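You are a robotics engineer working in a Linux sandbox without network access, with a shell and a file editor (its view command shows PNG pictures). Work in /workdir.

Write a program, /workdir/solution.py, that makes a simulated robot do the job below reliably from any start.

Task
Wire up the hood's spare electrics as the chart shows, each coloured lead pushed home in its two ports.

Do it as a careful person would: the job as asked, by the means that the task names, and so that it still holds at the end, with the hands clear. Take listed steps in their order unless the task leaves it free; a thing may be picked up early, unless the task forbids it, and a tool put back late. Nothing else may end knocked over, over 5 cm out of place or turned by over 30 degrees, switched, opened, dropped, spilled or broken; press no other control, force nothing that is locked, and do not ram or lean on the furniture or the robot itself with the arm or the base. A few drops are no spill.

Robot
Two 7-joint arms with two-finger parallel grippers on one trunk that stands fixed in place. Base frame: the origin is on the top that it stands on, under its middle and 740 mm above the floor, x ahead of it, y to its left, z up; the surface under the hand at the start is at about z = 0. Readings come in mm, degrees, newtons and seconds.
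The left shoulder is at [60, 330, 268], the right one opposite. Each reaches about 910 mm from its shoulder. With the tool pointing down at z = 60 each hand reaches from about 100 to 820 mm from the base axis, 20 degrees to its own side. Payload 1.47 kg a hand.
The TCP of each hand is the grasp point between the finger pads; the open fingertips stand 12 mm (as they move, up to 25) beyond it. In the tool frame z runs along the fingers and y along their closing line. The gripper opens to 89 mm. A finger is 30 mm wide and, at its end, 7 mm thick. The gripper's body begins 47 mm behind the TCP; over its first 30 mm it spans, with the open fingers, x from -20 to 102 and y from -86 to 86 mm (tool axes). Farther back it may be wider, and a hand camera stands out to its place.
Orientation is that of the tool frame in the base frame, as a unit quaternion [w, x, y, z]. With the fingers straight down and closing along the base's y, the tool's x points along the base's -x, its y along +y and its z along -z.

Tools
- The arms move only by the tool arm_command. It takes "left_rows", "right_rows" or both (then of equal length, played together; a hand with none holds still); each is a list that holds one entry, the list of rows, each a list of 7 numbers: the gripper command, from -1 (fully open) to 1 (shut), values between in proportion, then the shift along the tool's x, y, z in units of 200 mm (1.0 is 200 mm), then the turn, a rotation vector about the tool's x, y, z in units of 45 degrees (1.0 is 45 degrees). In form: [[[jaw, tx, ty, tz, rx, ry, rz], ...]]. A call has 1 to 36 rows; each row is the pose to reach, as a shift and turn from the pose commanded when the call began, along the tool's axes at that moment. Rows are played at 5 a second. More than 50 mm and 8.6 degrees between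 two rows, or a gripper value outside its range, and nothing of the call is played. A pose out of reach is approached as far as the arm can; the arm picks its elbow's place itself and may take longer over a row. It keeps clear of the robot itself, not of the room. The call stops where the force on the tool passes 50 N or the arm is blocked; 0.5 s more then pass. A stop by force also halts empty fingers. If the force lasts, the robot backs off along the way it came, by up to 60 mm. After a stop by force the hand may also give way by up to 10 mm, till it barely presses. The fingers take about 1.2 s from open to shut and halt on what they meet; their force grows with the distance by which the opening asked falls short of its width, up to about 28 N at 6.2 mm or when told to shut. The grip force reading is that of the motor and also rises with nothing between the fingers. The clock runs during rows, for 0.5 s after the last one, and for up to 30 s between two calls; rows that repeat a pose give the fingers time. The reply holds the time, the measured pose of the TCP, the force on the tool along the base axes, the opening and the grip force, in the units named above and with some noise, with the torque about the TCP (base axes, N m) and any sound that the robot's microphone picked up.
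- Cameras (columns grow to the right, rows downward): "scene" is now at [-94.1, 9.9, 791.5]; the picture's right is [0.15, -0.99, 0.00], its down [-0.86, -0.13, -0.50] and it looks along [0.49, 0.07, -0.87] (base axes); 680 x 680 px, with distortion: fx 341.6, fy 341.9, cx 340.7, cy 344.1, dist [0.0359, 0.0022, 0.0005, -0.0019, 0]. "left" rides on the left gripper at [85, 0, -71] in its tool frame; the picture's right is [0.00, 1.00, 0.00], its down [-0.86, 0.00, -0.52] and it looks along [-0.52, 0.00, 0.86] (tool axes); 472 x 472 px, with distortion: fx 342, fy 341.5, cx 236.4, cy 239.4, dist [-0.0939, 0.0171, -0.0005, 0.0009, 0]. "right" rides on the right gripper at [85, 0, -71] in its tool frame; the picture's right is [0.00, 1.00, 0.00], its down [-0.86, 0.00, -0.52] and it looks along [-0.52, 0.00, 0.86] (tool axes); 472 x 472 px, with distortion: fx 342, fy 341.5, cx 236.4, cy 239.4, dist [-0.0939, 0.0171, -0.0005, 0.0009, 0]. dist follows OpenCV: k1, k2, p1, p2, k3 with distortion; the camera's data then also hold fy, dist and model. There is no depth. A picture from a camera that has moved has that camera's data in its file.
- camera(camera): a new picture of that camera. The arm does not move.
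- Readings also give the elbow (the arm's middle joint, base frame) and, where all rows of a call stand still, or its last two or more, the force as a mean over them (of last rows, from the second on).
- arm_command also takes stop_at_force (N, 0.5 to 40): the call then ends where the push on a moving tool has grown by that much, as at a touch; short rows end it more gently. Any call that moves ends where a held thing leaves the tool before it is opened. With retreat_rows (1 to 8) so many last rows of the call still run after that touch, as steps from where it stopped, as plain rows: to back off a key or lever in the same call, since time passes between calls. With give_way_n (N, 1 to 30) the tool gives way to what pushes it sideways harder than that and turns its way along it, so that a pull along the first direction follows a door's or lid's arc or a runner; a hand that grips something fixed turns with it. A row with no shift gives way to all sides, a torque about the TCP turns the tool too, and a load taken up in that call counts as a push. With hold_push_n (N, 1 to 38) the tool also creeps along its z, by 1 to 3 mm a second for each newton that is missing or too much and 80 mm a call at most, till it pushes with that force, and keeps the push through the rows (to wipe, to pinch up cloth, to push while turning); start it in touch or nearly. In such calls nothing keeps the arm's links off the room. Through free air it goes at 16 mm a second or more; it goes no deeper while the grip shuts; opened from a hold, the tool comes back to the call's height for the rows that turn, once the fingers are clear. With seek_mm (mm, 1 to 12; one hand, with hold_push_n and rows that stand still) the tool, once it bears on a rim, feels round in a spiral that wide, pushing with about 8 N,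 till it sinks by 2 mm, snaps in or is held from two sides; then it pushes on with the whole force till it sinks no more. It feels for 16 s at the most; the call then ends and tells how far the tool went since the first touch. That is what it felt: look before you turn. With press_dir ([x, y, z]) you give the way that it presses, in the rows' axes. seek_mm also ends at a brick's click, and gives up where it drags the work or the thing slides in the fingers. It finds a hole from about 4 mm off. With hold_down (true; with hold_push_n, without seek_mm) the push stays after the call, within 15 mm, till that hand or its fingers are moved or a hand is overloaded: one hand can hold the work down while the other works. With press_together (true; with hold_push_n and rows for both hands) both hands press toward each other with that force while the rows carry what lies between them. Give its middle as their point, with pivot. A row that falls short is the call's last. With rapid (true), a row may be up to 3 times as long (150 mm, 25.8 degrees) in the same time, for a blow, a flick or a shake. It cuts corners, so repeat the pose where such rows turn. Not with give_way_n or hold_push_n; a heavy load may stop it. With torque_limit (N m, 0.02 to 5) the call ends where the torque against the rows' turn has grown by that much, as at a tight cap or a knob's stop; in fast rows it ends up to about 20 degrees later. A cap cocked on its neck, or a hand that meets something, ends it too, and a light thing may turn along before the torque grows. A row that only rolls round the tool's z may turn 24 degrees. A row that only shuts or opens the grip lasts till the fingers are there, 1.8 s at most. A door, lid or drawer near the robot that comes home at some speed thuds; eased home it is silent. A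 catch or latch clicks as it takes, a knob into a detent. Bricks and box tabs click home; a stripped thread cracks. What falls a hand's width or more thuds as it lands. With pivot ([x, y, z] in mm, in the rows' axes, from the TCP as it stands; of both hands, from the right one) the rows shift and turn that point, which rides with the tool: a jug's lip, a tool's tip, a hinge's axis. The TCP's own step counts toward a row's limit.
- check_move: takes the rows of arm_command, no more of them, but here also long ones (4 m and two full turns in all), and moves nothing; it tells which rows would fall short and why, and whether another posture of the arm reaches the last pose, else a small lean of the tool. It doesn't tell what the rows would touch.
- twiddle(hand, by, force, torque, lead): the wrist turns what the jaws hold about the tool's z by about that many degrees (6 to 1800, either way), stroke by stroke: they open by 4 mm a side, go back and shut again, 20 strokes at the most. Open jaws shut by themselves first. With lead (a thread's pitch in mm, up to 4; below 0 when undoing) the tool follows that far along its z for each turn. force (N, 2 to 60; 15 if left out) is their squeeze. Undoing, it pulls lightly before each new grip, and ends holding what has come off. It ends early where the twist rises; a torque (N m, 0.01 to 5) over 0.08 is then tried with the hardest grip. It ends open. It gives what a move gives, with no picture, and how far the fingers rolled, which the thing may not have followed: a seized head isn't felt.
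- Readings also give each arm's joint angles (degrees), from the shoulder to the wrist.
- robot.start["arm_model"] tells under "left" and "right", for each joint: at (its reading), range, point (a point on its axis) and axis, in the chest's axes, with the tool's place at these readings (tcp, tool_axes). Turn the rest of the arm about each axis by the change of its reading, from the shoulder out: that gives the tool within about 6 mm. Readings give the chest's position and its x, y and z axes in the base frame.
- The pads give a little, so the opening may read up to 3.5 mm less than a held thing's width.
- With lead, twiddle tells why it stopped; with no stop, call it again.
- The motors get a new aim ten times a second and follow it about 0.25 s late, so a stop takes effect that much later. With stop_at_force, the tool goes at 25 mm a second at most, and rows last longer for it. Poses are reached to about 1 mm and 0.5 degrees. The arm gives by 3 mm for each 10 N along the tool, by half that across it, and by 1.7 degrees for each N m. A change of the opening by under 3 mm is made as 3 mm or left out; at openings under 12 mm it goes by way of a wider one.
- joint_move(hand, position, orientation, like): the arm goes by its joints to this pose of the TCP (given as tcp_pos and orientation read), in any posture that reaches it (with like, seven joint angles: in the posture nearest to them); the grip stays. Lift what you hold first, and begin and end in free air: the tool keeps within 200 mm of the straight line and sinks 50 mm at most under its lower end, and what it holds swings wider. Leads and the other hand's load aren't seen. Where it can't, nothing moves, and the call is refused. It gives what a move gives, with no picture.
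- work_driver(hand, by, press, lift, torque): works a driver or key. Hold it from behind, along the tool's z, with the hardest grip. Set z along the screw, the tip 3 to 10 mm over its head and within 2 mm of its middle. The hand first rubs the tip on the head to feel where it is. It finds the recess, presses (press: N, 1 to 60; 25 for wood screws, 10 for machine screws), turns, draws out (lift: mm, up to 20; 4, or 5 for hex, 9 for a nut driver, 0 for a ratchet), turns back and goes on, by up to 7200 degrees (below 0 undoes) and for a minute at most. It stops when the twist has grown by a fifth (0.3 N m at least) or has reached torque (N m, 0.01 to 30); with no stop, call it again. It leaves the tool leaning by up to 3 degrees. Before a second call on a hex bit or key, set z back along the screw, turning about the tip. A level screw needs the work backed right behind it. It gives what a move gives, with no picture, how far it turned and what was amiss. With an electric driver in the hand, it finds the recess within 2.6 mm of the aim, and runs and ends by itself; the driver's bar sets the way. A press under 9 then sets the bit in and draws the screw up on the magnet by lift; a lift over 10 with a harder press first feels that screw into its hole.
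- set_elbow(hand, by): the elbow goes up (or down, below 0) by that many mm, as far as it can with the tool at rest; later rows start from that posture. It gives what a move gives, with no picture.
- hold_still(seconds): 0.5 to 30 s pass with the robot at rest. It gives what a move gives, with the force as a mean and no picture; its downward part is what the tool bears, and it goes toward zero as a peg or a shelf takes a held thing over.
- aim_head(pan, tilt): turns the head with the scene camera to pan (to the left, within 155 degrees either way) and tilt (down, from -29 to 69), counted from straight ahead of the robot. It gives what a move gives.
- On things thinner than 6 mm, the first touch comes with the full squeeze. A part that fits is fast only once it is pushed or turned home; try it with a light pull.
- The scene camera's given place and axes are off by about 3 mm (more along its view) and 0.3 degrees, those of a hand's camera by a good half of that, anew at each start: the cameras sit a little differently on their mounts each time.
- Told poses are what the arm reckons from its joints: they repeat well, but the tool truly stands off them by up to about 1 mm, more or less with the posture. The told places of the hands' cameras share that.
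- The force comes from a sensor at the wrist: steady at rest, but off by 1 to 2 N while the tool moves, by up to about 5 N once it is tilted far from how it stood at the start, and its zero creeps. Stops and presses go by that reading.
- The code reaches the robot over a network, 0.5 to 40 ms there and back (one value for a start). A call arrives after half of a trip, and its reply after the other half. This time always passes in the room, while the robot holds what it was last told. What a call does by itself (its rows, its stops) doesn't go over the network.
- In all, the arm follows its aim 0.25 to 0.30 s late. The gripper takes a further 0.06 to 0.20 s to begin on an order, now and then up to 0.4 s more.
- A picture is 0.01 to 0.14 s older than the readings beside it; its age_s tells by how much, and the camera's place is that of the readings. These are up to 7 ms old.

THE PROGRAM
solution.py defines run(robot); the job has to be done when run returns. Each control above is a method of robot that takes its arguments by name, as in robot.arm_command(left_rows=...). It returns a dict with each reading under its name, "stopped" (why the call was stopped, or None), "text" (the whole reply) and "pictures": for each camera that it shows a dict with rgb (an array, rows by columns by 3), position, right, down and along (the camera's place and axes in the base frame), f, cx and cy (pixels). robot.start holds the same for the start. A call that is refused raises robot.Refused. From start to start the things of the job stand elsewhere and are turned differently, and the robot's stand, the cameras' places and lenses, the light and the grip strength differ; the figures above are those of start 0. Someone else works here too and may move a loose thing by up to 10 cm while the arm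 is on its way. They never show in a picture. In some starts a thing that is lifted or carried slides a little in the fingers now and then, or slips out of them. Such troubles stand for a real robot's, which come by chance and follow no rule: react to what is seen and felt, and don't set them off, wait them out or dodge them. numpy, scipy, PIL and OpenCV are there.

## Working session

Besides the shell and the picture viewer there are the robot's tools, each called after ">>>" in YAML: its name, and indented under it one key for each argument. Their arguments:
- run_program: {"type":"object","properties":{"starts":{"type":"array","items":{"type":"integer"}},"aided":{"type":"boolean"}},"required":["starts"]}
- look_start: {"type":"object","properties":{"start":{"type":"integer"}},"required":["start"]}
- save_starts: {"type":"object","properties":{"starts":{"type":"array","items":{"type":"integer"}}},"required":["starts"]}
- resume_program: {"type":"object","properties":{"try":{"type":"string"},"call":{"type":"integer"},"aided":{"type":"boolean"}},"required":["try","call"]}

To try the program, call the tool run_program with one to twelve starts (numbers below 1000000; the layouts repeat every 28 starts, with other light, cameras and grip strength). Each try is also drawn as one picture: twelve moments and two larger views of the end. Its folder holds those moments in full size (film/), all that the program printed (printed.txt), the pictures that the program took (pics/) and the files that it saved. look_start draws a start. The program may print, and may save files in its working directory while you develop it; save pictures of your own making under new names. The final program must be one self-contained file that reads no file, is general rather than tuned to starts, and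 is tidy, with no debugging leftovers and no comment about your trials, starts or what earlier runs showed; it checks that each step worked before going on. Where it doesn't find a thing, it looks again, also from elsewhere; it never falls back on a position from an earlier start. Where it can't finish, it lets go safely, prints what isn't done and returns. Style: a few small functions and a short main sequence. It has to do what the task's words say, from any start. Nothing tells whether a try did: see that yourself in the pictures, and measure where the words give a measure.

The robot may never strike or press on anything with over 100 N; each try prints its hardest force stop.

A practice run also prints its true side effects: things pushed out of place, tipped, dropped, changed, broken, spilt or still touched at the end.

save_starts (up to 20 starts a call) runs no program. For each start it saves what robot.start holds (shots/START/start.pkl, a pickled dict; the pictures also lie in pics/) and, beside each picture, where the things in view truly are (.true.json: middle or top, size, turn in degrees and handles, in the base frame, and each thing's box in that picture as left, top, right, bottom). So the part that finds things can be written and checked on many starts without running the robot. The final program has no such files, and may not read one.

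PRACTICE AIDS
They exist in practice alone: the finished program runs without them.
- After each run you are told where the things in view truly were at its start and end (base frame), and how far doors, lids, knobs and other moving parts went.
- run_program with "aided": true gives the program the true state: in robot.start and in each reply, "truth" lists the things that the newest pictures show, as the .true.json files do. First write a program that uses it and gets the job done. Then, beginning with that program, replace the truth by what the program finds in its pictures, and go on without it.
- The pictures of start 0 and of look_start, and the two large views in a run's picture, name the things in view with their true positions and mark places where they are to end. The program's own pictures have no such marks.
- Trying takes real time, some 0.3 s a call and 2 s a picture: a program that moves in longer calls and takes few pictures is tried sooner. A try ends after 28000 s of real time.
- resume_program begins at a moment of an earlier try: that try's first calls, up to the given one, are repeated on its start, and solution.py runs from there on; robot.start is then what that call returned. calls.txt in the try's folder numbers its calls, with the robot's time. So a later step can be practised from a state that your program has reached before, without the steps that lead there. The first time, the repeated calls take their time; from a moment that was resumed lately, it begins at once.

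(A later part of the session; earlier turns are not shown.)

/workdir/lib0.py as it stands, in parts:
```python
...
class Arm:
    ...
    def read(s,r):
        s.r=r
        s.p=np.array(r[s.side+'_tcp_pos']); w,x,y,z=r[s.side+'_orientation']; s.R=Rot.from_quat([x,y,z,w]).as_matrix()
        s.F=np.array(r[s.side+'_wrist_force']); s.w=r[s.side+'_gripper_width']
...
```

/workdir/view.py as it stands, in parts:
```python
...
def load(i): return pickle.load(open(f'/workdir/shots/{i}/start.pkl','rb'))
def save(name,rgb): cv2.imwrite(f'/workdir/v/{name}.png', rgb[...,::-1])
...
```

View /workdir/v/a.png

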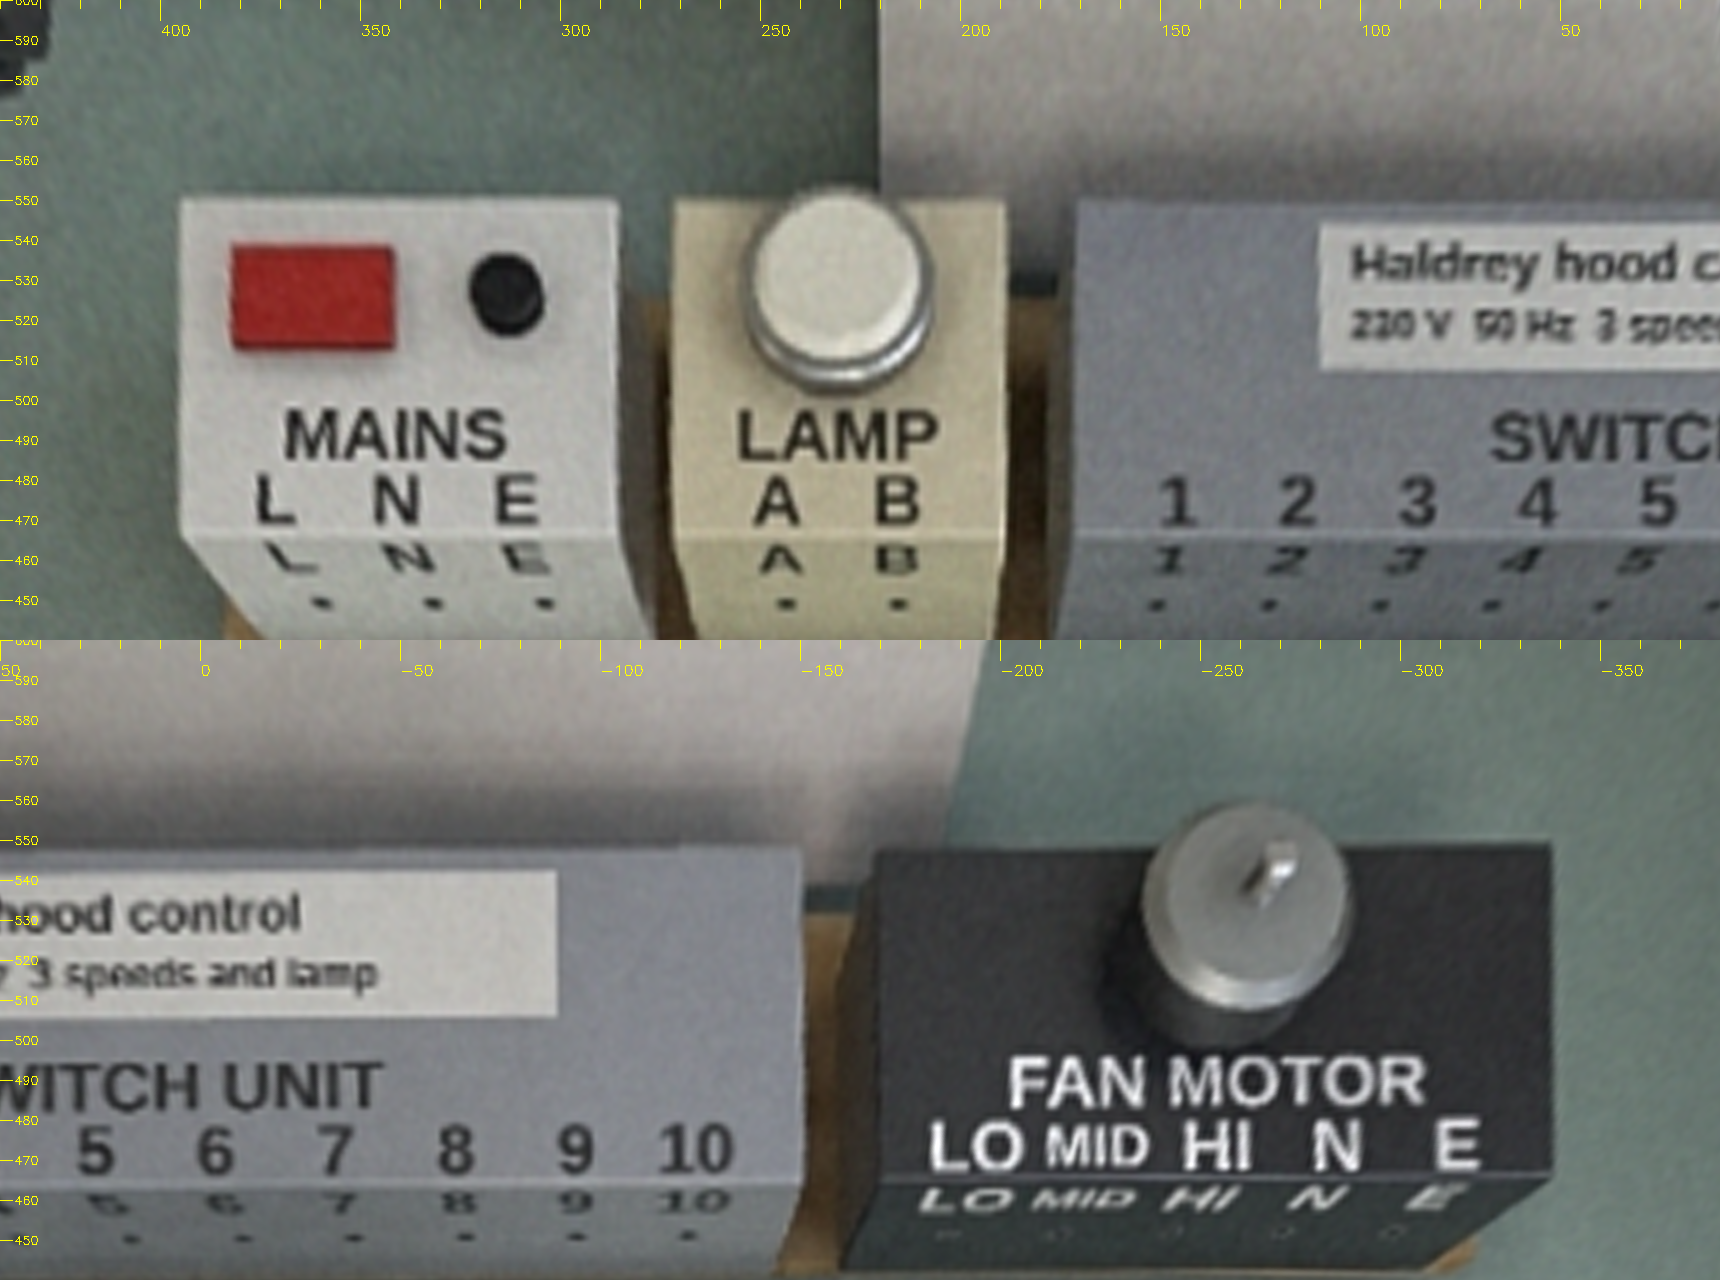

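>>> save_starts:
  starts: [28,29,36,64,46,48,51,53,1000,1001,1002,1003,1004,1005,1006,1007,1008,1009,1010,1011]

```text
shots/28: start.pkl, pics/000_scene.true.json, pics/000_right.true.json, pics/000_left.true.json
shots/29: start.pkl, pics/000_scene.true.json, pics/000_right.true.json, pics/000_left.true.json
shots/36: start.pkl, pics/000_scene.true.json, pics/000_right.true.json, pics/000_left.true.json
shots/64: start.pkl, pics/000_scene.true.json, pics/000_right.true.json, pics/000_left.true.json
shots/46: start.pkl, pics/000_scene.true.json, pics/000_right.true.json, pics/000_left.true.json
shots/48: start.pkl, pics/000_scene.true.json, pics/000_right.true.json, pics/000_left.true.json
shots/51: start.pkl, pics/000_scene.true.json, pics/000_right.true.json, pics/000_left.true.json
shots/53: start.pkl, pics/000_scene.true.json, pics/000_right.true.json, pics/000_left.true.json
shots/1000: start.pkl, pics/000_scene.true.json, pics/000_right.true.json, pics/000_left.true.json
shots/1001: start.pkl, pics/000_scene.true.json, pics/000_right.true.json, pics/000_left.true.json
shots/1002: start.pkl, pics/000_scene.true.json, pics/000_right.true.json, pics/000_left.true.json
shots/1003: start.pkl, pics/000_scene.true.json, pics/000_right.true.json, pics/000_left.true.json
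shots/1004: start.pkl, pics/000_scene.true.json, pics/000_right.true.json, pics/000_left.true.json
shots/1005: start.pkl, pics/000_scene.true.json, pics/000_right.true.json, pics/000_left.true.json
shots/1006: start.pkl, pics/000_scene.true.json, pics/000_right.true.json, pics/000_left.true.json
shots/1007: start.pkl, pics/000_scene.true.json, pics/000_right.true.json, pics/000_left.true.json
shots/1008: start.pkl, pics/000_scene.true.json, pics/000_right.true.json, pics/000_left.true.json
shots/1009: start.pkl, pics/000_scene.true.json, pics/000_right.true.json, pics/000_left.true.json
shots/1010: start.pkl, pics/000_scene.true.json, pics/000_right.true.json, pics/000_left.true.json
shots/1011: start.pkl, pics/000_scene.true.json, pics/000_right.true.json, pics/000_left.true.json
```

```bash
cd /workdir
cat > geo.py <<'EOF'
import numpy as np, cv2
from scipy import ndimage, optimize
from scipy.spatial.transform import Rotation

UP = np.array([0., 0., 1.])
BOX_TOP = 72.0
# Patches on the tops of the units: from and to (ahead of the face), from and to (left), colour.
TOPS = [(0, 85, -350, 385, (70, 62, 52)), (0, 85, 275, 385, (190, 190, 188)),
        (48, 73, 331, 372, (165, 38, 35)), (0, 85, 179, 261, (175, 172, 138)),
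        (0, 85, -160, 160, (115, 118, 130)), (42, 79, -99, 100, (180, 180, 175)),
        (0, 85, -350, -180, (48, 50, 54))]

def heading(yaw):
    return np.array([np.cos(np.radians(yaw)), np.sin(np.radians(yaw)), 0.])

class Frame:
    def __init__(self, origin, yaw):
        self.origin, self.yaw = np.array([origin[0], origin[1], 0.]), yaw
        self.axes = np.array([heading(yaw), heading(yaw + 90), UP])
    def at(self, ahead, left=0., up=0.):
        return self.origin + np.stack(np.broadcast_arrays(ahead, left, up), -1) @ self.axes
    def local(self, point):
        return (point - self.origin) @ self.axes.T

def project(pic, points):
    x, y, z = np.moveaxis((points - pic['position']) @ np.array([pic['right'], pic['down'], pic['along']]).T, -1, 0)
    z = np.maximum(z, 0.4 * np.hypot(x, y) + 1e-6)
    x, y = x / z, y / z
    k1, k2, p1, p2, k3 = pic['dist']
    r2 = x * x + y * y
    gain = 1 + r2 * (k1 + r2 * (k2 + r2 * k3))
    return np.stack([pic['cx'] + pic['f'] * (x * gain + 2 * p1 * x * y + p2 * (r2 + 2 * x * x)),
                     pic['cy'] + pic['fy'] * (y * gain + 2 * p2 * x * y + p1 * (r2 + 2 * y * y))], -1)

def sample(pic, image, points, outside=np.nan):
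    uv = project(pic, points).astype(np.float32)
    return cv2.remap(image, uv[..., 0], uv[..., 1], cv2.INTER_LINEAR, borderValue=(outside,) * 4)

def log_colour(rgb):
    return np.log(np.asarray(rgb, np.float32) + 12)

def find_board(pic):
    step = 4.0
    a, v = np.meshgrid(np.arange(2, 85, step), np.arange(-348, 385, step), indexing='ij')
    model = np.zeros(a.shape + (3,), np.float32)
    for a0, a1, v0, v1, colour in TOPS:
        model[(a >= a0) & (a < a1) & (v >= v0) & (v < v1)] = log_colour(colour)
    def detail(im): return im - cv2.blur(im, (25, 1))
    model = detail(model)
    image = log_colour(pic['rgb'])
    A, V = np.meshgrid(np.arange(200, 800, step), np.arange(-700, 700, step), indexing='ij')
    def match(yaw):
        frame = Frame((0, 0), yaw)
        view = detail(sample(pic, image, frame.at(A, V, BOX_TOP), 4.5))
        _, score, _, (j, i) = cv2.minMaxLoc(cv2.matchTemplate(view, model, cv2.TM_CCOEFF_NORMED))
        return score, yaw, frame.at(A[i, j] - a[0, 0], V[i, j] - v[0, 0])
    best = max(map(match, np.arange(-90, 90, 2.)), key=lambda m: m[0])
    best = max(map(match, best[1] + np.arange(-2, 2, .25)), key=lambda m: m[0])
    return Frame(best[2], best[1]), best[0]
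EOF
python3 -c "
from view import *
from geo import *
import os,time
for i in sorted(map(int,os.listdir('shots'))):
    s=load(i); t=time.time(); f,sc=find_board(s['pictures']['scene'])
    print(i,i%28,f.origin[:2].round(0),f.yaw,round(sc,2),end=' | ' if i%2==0 else '\n')
print(time.time()-t)
ims=[]
for i in (0,6,18,8):
    s=load(i); f,sc=find_board(s['pictures']['scene'])
    A,V=np.meshgrid(np.arange(450,-900,-2.),np.arange(900,-900,-2.),indexing='ij')
    im=sample(s['pictures']['scene'],s['pictures']['scene']['rgb'],f.at(A,V,0),0)
    for k in range(-800,900,100):
        cv2.line(im,((900-k)//2,0),((900-k)//2,12),(255,255,0)); cv2.putText(im,str(k),((900-k)//2,24),0,0.4,(255,255,0))
        cv2.line(im,(0,(450-k)//2),(12,(450-k)//2),(255,255,0)); cv2.putText(im,str(k),(14,(450-k)//2),0,0.4,(255,255,0))
    for b in ((60,330,0),(60,-330,0),(0,0,0)):
        l=f.local(np.array(b,float)); cv2.circle(im,(int((900-l[1])/2),int((450-l[0])/2)),32,(255,0,0))
    ims.append(im)
save('a',np.vstack([np.hstack(ims[:2]),np.hstack(ims[2:])]))
"
```

```text
0 0 [458.  12.] 0.0 0.56 | 1 1 [397. -32.] -3.5 0.61
2 2 [462. -84.] 0.0 0.56 | 3 3 [457. -88.] -0.5 0.54
4 4 [ 467. -138.] 0.25 0.57 | 5 5 [453. -38.] -1.75 0.53
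6 6 [438.  63.] -3.25 0.56 | 7 7 [452. -86.] -1.75 0.56
8 8 [386. -13.] 44.5 0.62 | 9 9 [441. -85.] -3.75 0.58
10 10 [446. -87.] -3.0 0.56 | 11 11 [478.  11.] 1.75 0.55
12 12 [450. -92.] -3.0 0.6 | 13 13 [453. -88.] -3.5 0.55
14 14 [447. -88.] -2.5 0.54 | 15 15 [480. -88.] 1.0 0.54
16 16 [466. -92.] 0.0 0.56 | 17 17 [462. -90.] 0.25 0.57
18 18 [ 463. -190.] 0.25 0.56 | 19 19 [ 472. -138.] 0.75 0.55
20 20 [ 448. -140.] -1.0 0.52 | 21 21 [458. -36.] 0.0 0.55
22 22 [452.  16.] -3.5 0.54 | 23 23 [ 473. -134.] 1.25 0.58
24 24 [462.  10.] -0.25 0.53 | 25 25 [391.   8.] -3.5 0.61
26 26 [440.  13.] -4.0 0.57 | 27 27 [455. -80.] -2.5 0.58
28 0 [447.  15.] -2.75 0.58 | 29 1 [397. -38.] -2.0 0.56
36 8 [380. -28.] 42.25 0.6 | 46 18 [ 454. -192.] 0.0 0.55 | 48 20 [ 451. -134.] -3.25 0.58 | 51 23 [ 446. -140.] -3.5 0.54
53 25 [422.  15.] 1.0 0.57
64 8 [389. -22.] 44.5 0.61 | 1000 20 [ 453. -132.] -2.5 0.52 | 1001 21 [475. -40.] 1.0 0.53
1002 22 [466.  14.] 0.25 0.55 | 1003 23 [ 449. -132.] -2.5 0.56
1004 24 [458.  20.] -1.0 0.53 | 1005 25 [410.   8.] 0.0 0.53
1006 26 [474.  10.] 0.75 0.57 | 1007 27 [466. -86.] 0.25 0.58
1008 0 [447.  15.] -2.75 0.59 | 1009 1 [418. -44.] 0.0 0.51
1010 2 [442. -79.] -3.0 0.59 | 1011 3 [454. -86.] -2.75 0.53
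0.598984956741333
```

View /workdir/v/a.png

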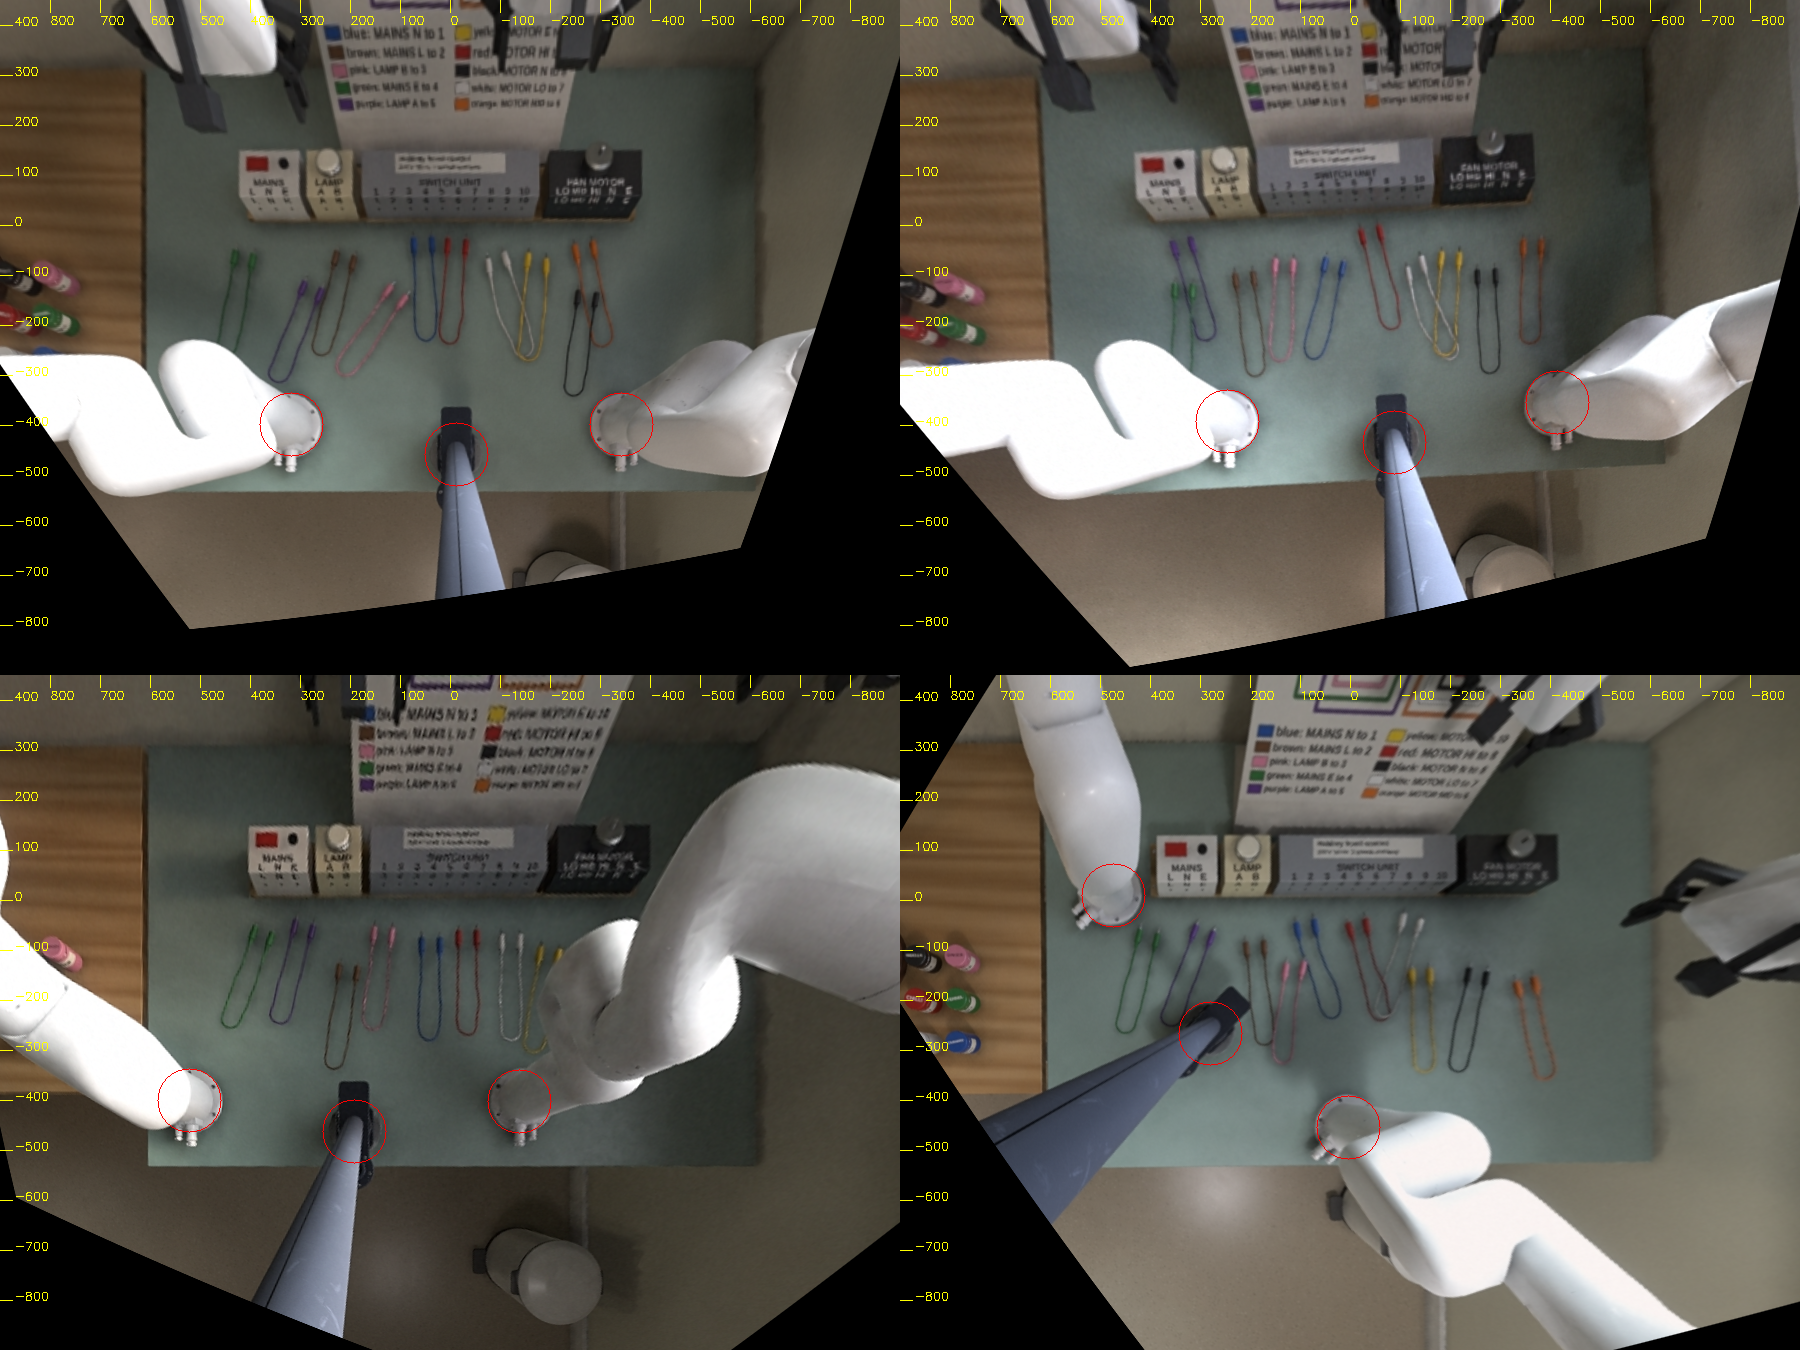

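```bash
cd /workdir
python3 - <<'EOF'
import re
s=open('geo.py').read()
i=s.index('def find_board')
s=s[:i]+'''
def board_model():
    """Points on the units' tops and faces and on the mat before them, with their colours."""
    v = np.arange(-368., 405, 4)
    rows = [(a, BOX_TOP) for a in range(2, 85, 4)] + [(0, z) for z in range(16, 70, 8)]
    rows += [(-3, 9)] + [(a, 0) for a in range(-26, -10, 4)]
    points = np.array([np.stack(np.broadcast_arrays(a, v, z), -1) for a, z in rows], float)
    colours = np.full(points.shape, MAT)
    colours[points[..., 2] == 9] = WOOD
    a, v, z = np.moveaxis(points, -1, 0)
    for a0, a1, v0, v1, colour in TOPS:
        colours[(a >= a0) & (a < a1) & (v >= v0) & (v < v1) & (z > 12)] = colour
    return points, log_colour(colours)

def detail(image):
    """Colour and brightness with slow changes of the light taken out."""
    image = image + 2 * (image - image.mean(-1, keepdims=True))
    return image - cv2.blur(image, (41, 41))

def find_board(pic):
    points, colours = board_model()
    model, image = detail(colours), log_colour(pic['rgb'])
    tops = points[:, 0, 2] == BOX_TOP
    a, v = np.meshgrid(np.arange(100, 800, 4.), np.arange(-800, 800, 4.), indexing='ij')

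    def rough(yaw):
        turned = Frame((0, 0), yaw)
        view = detail(sample(pic, image, turned.at(a, v, BOX_TOP), 4.5))
        _, score, _, (j, i) = cv2.minMaxLoc(cv2.matchTemplate(view, model[tops], cv2.TM_CCOEFF_NORMED))
        return score, *turned.at(a[i, j] - points[0, 0, 0], v[i, j] - points[0, 0, 1])[:2], yaw

    def misfit(pose):
        view = detail(sample(pic, image, Frame(pose, pose[2]).at(*np.moveaxis(points, -1, 0)), 4.5))
        return -np.corrcoef(view.ravel(), model.ravel())[0, 1]

    best = np.array(max(map(rough, np.arange(-90, 90, 3.)))[1:])
    fit = optimize.minimize(misfit, best, method='Nelder-Mead', options=dict(
        initial_simplex=best + np.vstack([np.zeros(3), np.diag([12, 8, 2])]), xatol=0.1))
    return Frame(fit.x, fit.x[2]), -fit.fun
'''
s=s.replace("BOX_TOP = 72.0","BOX_TOP = 72.0\nMAT, WOOD = (100, 117, 108), (115, 88, 55)")
open('geo.py','w').write(s)
EOF
python3 -c "
from view import *
from geo import *
import os,time
for k,i in enumerate(sorted(map(int,os.listdir('shots')))):
    s=load(i); t=time.time(); f,sc=find_board(s['pictures']['scene'])
    print(i,i%28,f.origin[:2].round(0),round(f.yaw,1),round(sc,2),end=' | ' if k%4<3 else '\n')
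print(time.time()-t)
"
```

```text
0 0 [462.  12.] 0.3 0.73 | 1 1 [420. -36.] 0.2 0.72 | 2 2 [466. -84.] 0.5 0.73 | 3 3 [462. -88.] 0.1 0.71
4 4 [ 469. -138.] 0.1 0.7 | 5 5 [468. -40.] 0.4 0.67 | 6 6 [461.  61.] 0.1 0.7 | 7 7 [467. -89.] 0.4 0.68
8 8 [390. -11.] 45.0 0.7 | 9 9 [465. -89.] 0.0 0.73 | 10 10 [469. -90.] 0.1 0.68 | 11 11 [471.  11.] 0.2 0.72
12 12 [470. -95.] 0.0 0.72 | 13 13 [476. -91.] 0.1 0.71 | 14 14 [466. -89.] 0.3 0.71 | 15 15 [476. -87.] 0.2 0.7
16 16 [469. -92.] 0.4 0.73 | 17 17 [465. -90.] 0.3 0.73 | 18 18 [ 465. -191.] 0.7 0.68 | 19 19 [ 470. -138.] 0.2 0.72
20 20 [ 463. -142.] 1.3 0.55 | 21 21 [464. -36.] 0.6 0.69 | 22 22 [472.  14.] -0.5 0.68 | 23 23 [ 470. -133.] 0.5 0.74
24 24 [466.  10.] -0.1 0.7 | 25 25 [416.   5.] 0.4 0.74 | 26 26 [462.   9.] -0.4 0.69 | 27 27 [472. -82.] -0.0 0.67
28 0 [468.  12.] 0.5 0.72 | 29 1 [412. -40.] 0.2 0.7 | 36 8 [395. -15.] 45.3 0.66 | 46 18 [ 458. -192.] 0.2 0.69
48 20 [ 471. -137.] 0.1 0.72 | 51 23 [ 468. -142.] -0.0 0.64 | 53 25 [417.  16.] 0.0 0.73 | 64 8 [392. -19.] 45.1 0.64
1000 20 [ 470. -134.] 0.3 0.69 | 1001 21 [470. -39.] 0.2 0.68 | 1002 22 [471.  14.] 0.5 0.71 | 1003 23 [ 470. -134.] 0.6 0.74
1004 24 [467.  19.] 0.1 0.71 | 1005 25 [415.   7.] 0.6 0.69 | 1006 26 [473.  10.] 0.0 0.73 | 1007 27 [469. -86.] 0.3 0.75
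1008 0 [469.  11.] 0.6 0.68 | 1009 1 [419. -46.] 0.2 0.68 | 1010 2 [465. -82.] 0.2 0.72 | 1011 3 [476. -88.] 0.2 0.68
0.484783411026001
```

```bash
cd /workdir; cat > hand.py <<'EOF'

def pose(position, yaw, pitch=0.):
    """The tool at a position, its camera looking along yaw, its fingers pitched forward."""
    return np.array(position, float), Rotation.from_euler('ZY', [yaw, 180 - pitch], degrees=True)

class Hand:
    def __init__(self, robot, side):
        self.robot, self.side, self.opening = robot, side, 89.
        self.read(robot.start)
        self.aim = self.position, self.rotation

    def read(self, reply):
        self.reply = reply
        self.position = np.array(reply[self.side + '_tcp_pos'])
        self.rotation = Rotation.from_quat(np.roll(reply[self.side + '_orientation'], -1))
        self.force = np.array(reply[self.side + '_wrist_force'])
        self.width = reply[self.side + '_gripper_width']

    def rows(self, path, pace):
        jaw, rows = max(-1., 1 - self.opening / 44.6), []
        p0, r0 = p, r = self.aim
        for goal, facing in path:
            turn = (r.inv() * facing).as_rotvec()
            n = int(max(np.linalg.norm(goal - p) / pace, np.degrees(np.linalg.norm(turn)) / 8.4)) + 1
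            for k in np.arange(1, n + 1) / n:
                shift = r0.inv().apply(p + k * (goal - p) - p0) / 200
                spin = (r0.inv() * r * Rotation.from_rotvec(k * turn)).as_rotvec(degrees=True) / 45
                rows.append([jaw, *shift.tolist(), *spin.tolist()])
            p, r = goal, facing
        return {self.side + '_rows': [rows]}

    def move(self, *path, opening=None, pace=48, **options):
        if opening is not None: self.opening = opening
        t=time.time()
        self.read(self.robot.arm_command(**self.rows(path, pace), **options))
        p, r = path[-1]
        if self.reply['stopped']: p, r = self.position, self.rotation
        self.aim = p, r
        print(self.side, 'move', path[-1][0].round(1), 'err', (self.position-path[-1][0]).round(1), (r.inv()*self.rotation).as_rotvec(degrees=True).round(1), 'j', self.reply[self.side+'_joint angles'], 'el', self.reply[self.side+'_elbow'], 't', self.reply['clock'], 'real %.1f'%(time.time()-t), [l for l in self.reply['text'].split('\n')[16:] if not l.startswith(('chest','head','right_e'))])

    def look(self):
        return self.robot.camera(camera=self.side)['pictures'][self.side]
EOF
(echo "import time, pickle"; cat geo.py hand.py) > solution.py; cat >> solution.py <<'EOF'

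def run(robot):
    print('began', time.time())
    B, score = find_board(robot.start['pictures']['scene'])
    L, R = Hand(robot, 'left'), Hand(robot, 'right')
    shots = {'board': (B.origin, B.yaw)}
    def shot(h, name):
        shots[name] = h.look(); shots[name]['tcp'] = h.position; shots[name]['q'] = h.rotation.as_quat()
    for h, o, s in ((L, R, 1), (R, L, -1)):
        o.move(pose((330, -s*330, 330), 0))
        h.move(pose(B.at(-90, 0, 380), B.yaw, 42)); shot(h, h.side+'chart')
        for v in ((70, 290) if s > 0 else (-45, -255)):
            h.move(pose(B.at(-75, v, 110), B.yaw, 25)); shot(h, f'port{v}')
        for v in (380, 230, 80):
            h.move(pose(B.at(-70, s*v, 160), B.yaw), opening=89 if v > 100 else 26); shot(h, f'look{s*v}')
        for v in (0, 200, 330, 430):
            for yaw in (-50, -25, 0):
                r = robot.check_move(**h.rows([pose(B.at(-120, s*v, 100), s*yaw), pose(B.at(-120, s*v, 26), s*yaw)], 48))
                print('check', B.at(-120, s*v, 26).round(), s*yaw, {k: v for k, v in r.items()})
        h.move(pose(B.at(-120, s*430, 100), -s*50))
        h.move(pose(B.at(-120, s*200, 150), 0), opening=89)
    pickle.dump(shots, open('shots.pkl', 'wb'))
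    print('ended', time.time())
EOF
```

```text
(no output)
```

>>> run_program:
  starts: [1,5,18,21]

```text
start 1: the program ran to its end; ended at 36 s after 54 calls; force stops 0; side effects: none; picture: runs/008_start1/film.png
truly, at the start (base frame, mm): green lead middle [245.0, 391.0, 2.0]; green plug middle [358.0, 392.0, 6.0], turned 81.0 degrees; green plug middle [352.0, 356.0, 6.0], turned 81.0 degrees; purple lead middle [242.0, 240.0, 2.0]; purple plug middle [354.0, 253.0, 6.0], turned 87.0 degrees; purple plug middle [353.0, 217.0, 6.0], turned 87.0 degrees; brown lead middle [194.0, 108.0, 3.0]; brown plug middle [290.0, 170.0, 6.0], turned 109.0 degrees; brown plug middle [303.0, 136.0, 6.0], turned 114.0 degrees; pink lead middle [217.0, 73.0, 3.0]; pink plug middle [331.0, 91.0, 6.0], turned 87.0 degrees; pink plug middle [326.0, 53.0, 6.0], turned 94.0 degrees; blue lead middle [236.0, 8.0, 2.0]; blue plug middle [348.0, 13.0, 6.0], turned 84.0 degrees; blue plug middle [344.0, -23.0, 6.0], turned 84.0 degrees; red lead middle [205.0, -85.0, 2.0]
truly, at the end (base frame, mm): green lead middle [245.0, 391.0, 2.0]; green plug middle [358.0, 392.0, 6.0], turned 81.0 degrees; green plug middle [352.0, 356.0, 6.0], turned 81.0 degrees; purple lead middle [242.0, 240.0, 2.0]; purple plug middle [354.0, 253.0, 6.0], turned 87.0 degrees; purple plug middle [353.0, 217.0, 6.0], turned 87.0 degrees; brown lead middle [194.0, 108.0, 3.0]; brown plug middle [290.0, 170.0, 6.0], turned 109.0 degrees; brown plug middle [303.0, 136.0, 6.0], turned 114.0 degrees; pink lead middle [217.0, 73.0, 3.0]; pink plug middle [331.0, 91.0, 6.0], turned 87.0 degrees; pink plug middle [326.0, 53.0, 6.0], turned 94.0 degrees; blue lead middle [236.0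, 8.0, 2.0]; blue plug middle [348.0, 13.0, 6.0], turned 84.0 degrees; blue plug middle [344.0, -23.0, 6.0], turned 84.0 degrees; red lead middle [205.0, -85.0, 2.0]
e of the arm reaches the last pose)', 'right hand would fall short': 'row 6, 7, 8 (row 6: joint 2, 7 at its end (1 is at the shoulder); short by 7.0 mm and 1.0 degrees; another posture of the arm reaches the last pose)', 'pictures': {}}
check [ 301. -366.   26.] 25 {'stopped': None, 'text': 'every row is in reach', 'every row is in reach': '', 'pictures': {}}
check [ 301. -366.   26.] 0 {'stopped': None, 'text': 'every row is in reach', 'every row is in reach': '', 'pictures': {}}
check [ 301. -466.   26.] 50 {'stopped': None, 'text': 'right hand would fall short: row 7, 8, 9, 10 (row 7: joint 2, 7 at its end (1 is at the shoulder); short by 21.0 mm and 3.0 degrees; another posture of the arm reaches the last pose)', 'right hand would fall short': 'row 7, 8, 9, 10 (row 7: joint 2, 7 at its end (1 is at the shoulder); short by 21.0 mm and 3.0 degrees; another posture of the arm reaches the last pose)', 'pictures': {}}
check [ 301. -466.   26.] 25 {'stopped': None, 'text': 'right hand would fall short: row 9, 10 (row 9: joint 2, 7 at its end (1 is at the shoulder); short by 22.0 mm and 0.0 degrees; another posture of the arm reaches the last pose)', 'right hand would fall short': 'row 9, 10 (row 9: joint 2, 7 at its end (1 is at the shoulder); short by 22.0 mm and 0.0 degrees; another posture of the arm reaches the last pose)', 'pictures': {}}
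check [ 301. -466.   26.] 0 {'stopped': None, 'text': 'every row is in reach', 'every row is in reach': '', 'pictures': {}}
right move [ 301.4 -466.2  100. ] err [ 15.9 119.8  20.5] [0. 0. 0.] j [52.0, -58.8, -57.2, 162.9, -50.9, 69.2, -176.2] el [-50.0, -543.2, 444.0] t 34.5 real 1.7 ['right hand out of reach, approached as far as the arm can: row 7 (row 7: joint 2, 7 at its end (1 is at the shoulder); short by 21.0 mm and 3.0 degrees)', "right joints allow a turn about the tool's z of: [360.0, -10.0]", 'the right forearm leant on something, up to 95 N', 'hardest press of base, trunk or arm so far: 48 N', 'stops so far: 1', 'stopped in row 7 (right hand): the arm was blocked (forearm on something outside); the commanded pose is now the measured one']
right move [ 300.5 -236.2  150. ] err [0.4 0.6 0. ] [0.  0.2 0.1] j [60.7, -48.2, -39.3, 161.8, -31.8, 63.1, -132.0] el [-4.9, -513.2, 494.0] t 35.8 real 1.3 ["right joints allow a turn about the tool's z of: [360.0, -70.0]", 'the right forearm leant on something, up to 29 N', 'hardest press of base, trunk or arm so far: 48 N', 'stops so far: 1']
ended 1798240906.7449012

start 5: the program ran to its end; ended at 32 s after 54 calls; force stops 0; side effects: none; picture: runs/008_start5/film.png
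truly, at the start (base frame, mm): green lead middle [283.0, 381.0, 2.0]; green plug middle [396.0, 369.0, 6.0], turned 75.0 degrees; green plug middle [386.0, 334.0, 6.0], turned 75.0 degrees; purple lead middle [260.0, 237.0, 2.0]; purple plug middle [371.0, 260.0, 6.0], turned 93.0 degrees; purple plug middle [372.0, 224.0, 6.0], turned 93.0 degrees; brown lead middle [284.0, 176.0, 2.0]; brown plug middle [397.0, 182.0, 6.0], turned 84.0 degrees; brown plug middle [393.0, 146.0, 6.0], turned 84.0 degrees; pink lead middle [208.0, 61.0, 4.0]; pink plug middle [317.0, 87.0, 6.0], turned 98.0 degrees; pink plug middle [321.0, 52.0, 6.0], turned 93.0 degrees; blue lead middle [288.0, 61.0, 2.0]; blue plug middle [399.0, 41.0, 6.0], turned 71.0 degrees; blue plug middle [387.0, 7.0, 6.0], turned 71.0 degrees; red lead middle [264.0, -115.0, 2.0]
truly, at the end (base frame, mm): green lead middle [283.0, 381.0, 2.0]; green plug middle [396.0, 369.0, 6.0], turned 75.0 degrees; green plug middle [386.0, 334.0, 6.0], turned 75.0 degrees; purple lead middle [260.0, 237.0, 2.0]; purple plug middle [371.0, 260.0, 6.0], turned 93.0 degrees; purple plug middle [372.0, 224.0, 6.0], turned 93.0 degrees; brown lead middle [284.0, 176.0, 2.0]; brown plug middle [397.0, 182.0, 6.0], turned 84.0 degrees; brown plug middle [393.0, 146.0, 6.0], turned 84.0 degrees; pink lead middle [208.0, 61.0, 4.0]; pink plug middle [317.0, 87.0, 6.0], turned 98.0 degrees; pink plug middle [321.0, 52.0, 6.0], turned 93.0 degrees; blue lead middle [288.0, 61.0, 2.0]; blue plug middle [399.0, 41.0, 6.0], turned 71.0 degrees; blue plug middle [387.0, 7.0, 6.0], turned 71.0 degrees; red lead middle [264.0, -115.0, 2.0]
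1.   26.] 0 {'stopped': None, 'text': 'every row is in reach', 'every row is in reach': '', 'pictures': {}}
check [ 351. -371.   26.] 50 {'stopped': None, 'text': 'right hand would fall short: row 6, 7, 8 (row 6: joint 2, 7 at its end (1 is at the shoulder); short by 8.0 mm and 1.0 degrees; another posture of the arm reaches the last pose)', 'right hand would fall short': 'row 6, 7, 8 (row 6: joint 2, 7 at its end (1 is at the shoulder); short by 8.0 mm and 1.0 degrees; another posture of the arm reaches the last pose)', 'pictures': {}}
check [ 351. -371.   26.] 25 {'stopped': None, 'text': 'every row is in reach', 'every row is in reach': '', 'pictures': {}}
check [ 351. -371.   26.] 0 {'stopped': None, 'text': 'every row is in reach', 'every row is in reach': '', 'pictures': {}}
check [ 351. -471.   26.] 50 {'stopped': None, 'text': 'right hand would fall short: row 7, 8, 9, 10 (row 7: joint 2, 7 at its end (1 is at the shoulder); short by 20.0 mm and 3.0 degrees; another posture of the arm reaches the last pose)', 'right hand would fall short': 'row 7, 8, 9, 10 (row 7: joint 2, 7 at its end (1 is at the shoulder); short by 20.0 mm and 3.0 degrees; another posture of the arm reaches the last pose)', 'pictures': {}}
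check [ 351. -471.   26.] 25 {'stopped': None, 'text': 'every row is in reach', 'every row is in reach': '', 'pictures': {}}
check [ 351. -471.   26.] 0 {'stopped': None, 'text': 'every row is in reach', 'every row is in reach': '', 'pictures': {}}
right move [ 351.3 -470.5  100. ] err [ 13.9 108.4  19.5] [0. 0. 0.] j [63.7, -55.9, -67.4, 153.5, -55.7, 69.5, -176.1] el [1.2, -559.1, 449.1] t 30.2 real 2.8 ['right hand out of reach, approached as far as the arm can: row 7 (row 7: joint 2, 7 at its end (1 is at the shoulder); short by 20.0 mm and 3.0 degrees)', "right joints allow a turn about the tool's z of: [360.0, 0.0]", 'the right forearm leant on something, up to 90 N', 'hardest press of base, trunk or arm so far: 66 N', 'stops so far: 1', 'stopped in row 7 (right hand): the arm was blocked (forearm on something outside); the commanded pose is now the measured one']
right move [ 349.6 -240.5  150. ] err [-0.2  0.9 -0.1] [ 0.1  0.1 -0. ] j [72.8, -44.3, -53.3, 153.7, -39.0, 62.9, -130.7] el [46.1, -515.9, 500.1] t 31.8 real 1.6 ["right joints allow a turn about the tool's z of: [360.0, -60.0]", 'the right forearm leant on something, up to 19 N', 'hardest press of base, trunk or arm so far: 66 N', 'stops so far: 1']
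ended 1798240901.6846159

start 18: the program ran to its end; ended at 37 s after 54 calls; force stops 0; side effects: none; picture: runs/008_start18/film.png
truly, at the start (base frame, mm): green lead middle [286.0, 227.0, 2.0]; green plug middle [397.0, 203.0, 6.0], turned 69.0 degrees; green plug middle [384.0, 170.0, 6.0], turned 69.0 degrees; purple lead middle [296.0, 134.0, 2.0]; purple plug middle [408.0, 122.0, 6.0], turned 75.0 degrees; purple plug middle [399.0, 87.0, 6.0], turned 75.0 degrees; brown lead middle [207.0, 32.0, 2.0]; brown plug middle [321.0, 33.0, 6.0], turned 81.0 degrees; brown plug middle [315.0, -2.0, 6.0], turned 81.0 degrees; pink lead middle [281.0, -42.0, 2.0]; pink plug middle [394.0, -36.0, 6.0], turned 84.0 degrees; pink plug middle [390.0, -72.0, 6.0], turned 84.0 degrees; blue lead middle [261.0, -148.0, 2.0]; blue plug middle [372.0, -131.0, 6.0], turned 90.0 degrees; blue plug middle [372.0, -167.0, 6.0], turned 90.0 degrees; red lead middle [274.0, -223.0, 2.0]
truly, at the end (base frame, mm): green lead middle [286.0, 227.0, 2.0]; green plug middle [397.0, 203.0, 6.0], turned 69.0 degrees; green plug middle [384.0, 170.0, 6.0], turned 69.0 degrees; purple lead middle [296.0, 134.0, 2.0]; purple plug middle [408.0, 122.0, 6.0], turned 75.0 degrees; purple plug middle [399.0, 87.0, 6.0], turned 75.0 degrees; brown lead middle [207.0, 32.0, 2.0]; brown plug middle [321.0, 33.0, 6.0], turned 81.0 degrees; brown plug middle [315.0, -2.0, 6.0], turned 81.0 degrees; pink lead middle [281.0, -42.0, 2.0]; pink plug middle [394.0, -36.0, 6.0], turned 84.0 degrees; pink plug middle [390.0, -72.0, 6.0], turned 84.0 degrees; blue lead middle [261.0, -148.0, 2.0]; blue plug middle [372.0, -131.0, 6.0], turned 90.0 degrees; blue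 plug middle [372.0, -167.0, 6.0], turned 90.0 degrees; red lead middle [274.0, -223.0, 2.0]
right joints allow a turn about the tool's z of: [30.0, -320.0]"]
right move [ 398.3 -421.6  160. ] err [-0.3  0.5 -0.2] [ 0.2  0.2 -0.1] j [-53.9, -22.5, 37.9, 146.6, 16.9, 52.9, 150.6] el [42.1, -250.9, 555.0] t 29.5 real 1.6 ["right joints allow a turn about the tool's z of: [60.0, -360.0]"]
right move [ 396.5 -271.6  160. ] err [ 0.  -0.3  0.2] [-0.2 -0.1  0. ] j [-41.0, -30.1, 48.8, 147.6, 27.2, 56.3, 167.1] el [-2.0, -222.8, 539.1] t 31.7 real 1.9 ["right joints allow a turn about the tool's z of: [30.0, -360.0]"]
check [ 345. -192.   26.] 50 {'stopped': None, 'text': 'every row is in reach', 'every row is in reach': '', 'pictures': {}}
check [ 345. -192.   26.] 25 {'stopped': None, 'text': 'every row is in reach', 'every row is in reach': '', 'pictures': {}}
check [ 345. -192.   26.] 0 {'stopped': None, 'text': 'every row is in reach', 'every row is in reach': '', 'pictures': {}}
check [ 348. -392.   26.] 50 {'stopped': None, 'text': 'every row is in reach', 'every row is in reach': '', 'pictures': {}}
check [ 348. -392.   26.] 25 {'stopped': None, 'text': 'every row is in reach', 'every row is in reach': '', 'pictures': {}}
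check [ 348. -392.   26.] 0 {'stopped': None, 'text': 'every row is in reach', 'every row is in reach': '', 'pictures': {}}
check [ 350. -522.   26.] 50 {'stopped': None, 'text': 'every row is in reach', 'every row is in reach': '', 'pictures': {}}
check [ 350. -522.   26.] 25 {'stopped': None, 'text': 'every row is in reach', 'every row is in reach': '', 'pictures': {}}
check [ 350. -522.   26.] 0 {'stopped': None, 'text': 'every row is in reach', 'every row is in reach': '', 'pictures': {}}
check [ 351. -622.   26.] 50 {'stopped': None, 'text': 'every row is in reach', 'every row is in reach': '', 'pictures': {}}
check [ 351. -622.   26.] 25 {'stopped': None, 'text': 'every row is in reach', 'every row is in reach': '', 'pictures': {}}
check [ 351. -622.   26.] 0 {'stopped': None, 'text': 'every row is in reach', 'every row is in reach': '', 'pictures': {}}
right move [ 350.9 -622.2  100. ] err [ 0.6  0.7 -0.1] [-0.2 -0.1 -0.1] j [-59.2, 1.1, 14.2, 139.0, -0.4, 40.1, 85.1] el [99.8, -371.8, 560.2] t 34.6 real 2.4 ["right joints allow a turn about the tool's z of: [90.0, -260.0]"]
right move [ 348.  -392.2  150. ] err [-0.3 -0.3 -0.3] [0.1 0.1 0.1] j [-47.2, -35.1, 35.0, 156.9, 23.5, 55.5, 148.9] el [-8.0, -212.0, 532.0] t 37.4 real 1.4 ["right joints allow a turn about the tool's z of: [60.0, -360.0]"]
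ended 1798240904.551347

start 21: the program ran to its end; ended at 36 s after 54 calls; force stops 0; side effects: none; picture: runs/008_start21/film.png
truly, at the start (base frame, mm): green lead middle [268.0, 369.0, 2.0]; green plug middle [381.0, 357.0, 6.0], turned 75.0 degrees; green plug middle [371.0, 322.0, 6.0], turned 75.0 degrees; purple lead middle [271.0, 288.0, 2.0]; purple plug middle [383.0, 269.0, 6.0], turned 71.0 degrees; purple plug middle [371.0, 235.0, 6.0], turned 71.0 degrees; brown lead middle [217.0, 115.0, 2.0]; brown plug middle [314.0, 173.0, 6.0], turned 112.0 degrees; brown plug middle [327.0, 139.0, 6.0], turned 112.0 degrees; pink lead middle [299.0, 158.0, 6.0]; pink plug middle [411.0, 150.0, 6.0], turned 75.0 degrees; pink plug middle [401.0, 115.0, 6.0], turned 75.0 degrees; blue lead middle [300.0, 76.0, 2.0]; blue plug middle [414.0, 63.0, 6.0], turned 54.0 degrees; blue plug middle [393.0, 34.0, 6.0], turned 54.0 degrees; red lead middle [283.0, -101.0, 2.0]
truly, at the end (base frame, mm): green lead middle [268.0, 369.0, 2.0]; green plug middle [381.0, 357.0, 6.0], turned 75.0 degrees; green plug middle [371.0, 322.0, 6.0], turned 75.0 degrees; purple lead middle [271.0, 288.0, 2.0]; purple plug middle [383.0, 269.0, 6.0], turned 71.0 degrees; purple plug middle [371.0, 235.0, 6.0], turned 71.0 degrees; brown lead middle [217.0, 115.0, 2.0]; brown plug middle [314.0, 173.0, 6.0], turned 112.0 degrees; brown plug middle [327.0, 139.0, 6.0], turned 112.0 degrees; pink lead middle [299.0, 158.0, 6.0]; pink plug middle [411.0, 150.0, 6.0], turned 75.0 degrees; pink plug middle [401.0, 115.0, 6.0], turned 75.0 degrees; blue lead middle [300.0, 76.0, 2.0]; blue plug middle [414.0, 63.0, 6.0], turned 54.0 degrees; blue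 plug middle [393.0, 34.0, 6.0], turned 54.0 degrees; red lead middle [283.0, -101.0, 2.0]
   26.] 0 {'stopped': None, 'text': 'every row is in reach', 'every row is in reach': '', 'pictures': {}}
check [ 348. -367.   26.] 50 {'stopped': None, 'text': 'right hand would fall short: row 6, 7, 8 (row 6: joint 2, 7 at its end (1 is at the shoulder); short by 6.0 mm and 1.0 degrees; another posture of the arm reaches the last pose)', 'right hand would fall short': 'row 6, 7, 8 (row 6: joint 2, 7 at its end (1 is at the shoulder); short by 6.0 mm and 1.0 degrees; another posture of the arm reaches the last pose)', 'pictures': {}}
check [ 348. -367.   26.] 25 {'stopped': None, 'text': 'every row is in reach', 'every row is in reach': '', 'pictures': {}}
check [ 348. -367.   26.] 0 {'stopped': None, 'text': 'every row is in reach', 'every row is in reach': '', 'pictures': {}}
check [ 349. -467.   26.] 50 {'stopped': None, 'text': 'right hand would fall short: row 7, 8, 9, 10 (row 7: joint 2, 7 at its end (1 is at the shoulder); short by 19.0 mm and 3.0 degrees; another posture of the arm reaches the last pose)', 'right hand would fall short': 'row 7, 8, 9, 10 (row 7: joint 2, 7 at its end (1 is at the shoulder); short by 19.0 mm and 3.0 degrees; another posture of the arm reaches the last pose)', 'pictures': {}}
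check [ 349. -467.   26.] 25 {'stopped': None, 'text': 'every row is in reach', 'every row is in reach': '', 'pictures': {}}
check [ 349. -467.   26.] 0 {'stopped': None, 'text': 'every row is in reach', 'every row is in reach': '', 'pictures': {}}
right move [ 348.6 -466.9  100. ] err [ 12.5 106.1  19.1] [0. 0. 0.] j [63.2, -56.1, -66.8, 154.2, -55.6, 69.9, -176.5] el [-1.0, -559.1, 448.9] t 34.8 real 2.2 ['right hand out of reach, approached as far as the arm can: row 7 (row 7: joint 2, 7 at its end (1 is at the shoulder); short by 19.0 mm and 3.0 degrees)', "right joints allow a turn about the tool's z of: [360.0, 0.0]", 'the right forearm leant on something, up to 111 N', 'hardest press of base, trunk or arm so far: 79 N', 'stops so far: 1', 'stopped in row 7 (right hand): the arm was blocked (forearm on something outside); the commanded pose is now the measured one']
right move [ 346.4 -236.9  150. ] err [-0.5  0.2 -0.3] [-0.1  0.   0.1] j [72.5, -44.6, -52.5, 154.3, -38.7, 62.8, -130.3] el [45.1, -517.1, 499.0] t 36.4 real 2.0 ["right joints allow a turn about the tool's z of: [360.0, -60.0]", 'the right forearm leant on something, up to 35 N', 'hardest press of base, trunk or arm so far: 79 N', 'stops so far: 1']
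ended 1798240901.9590898
```

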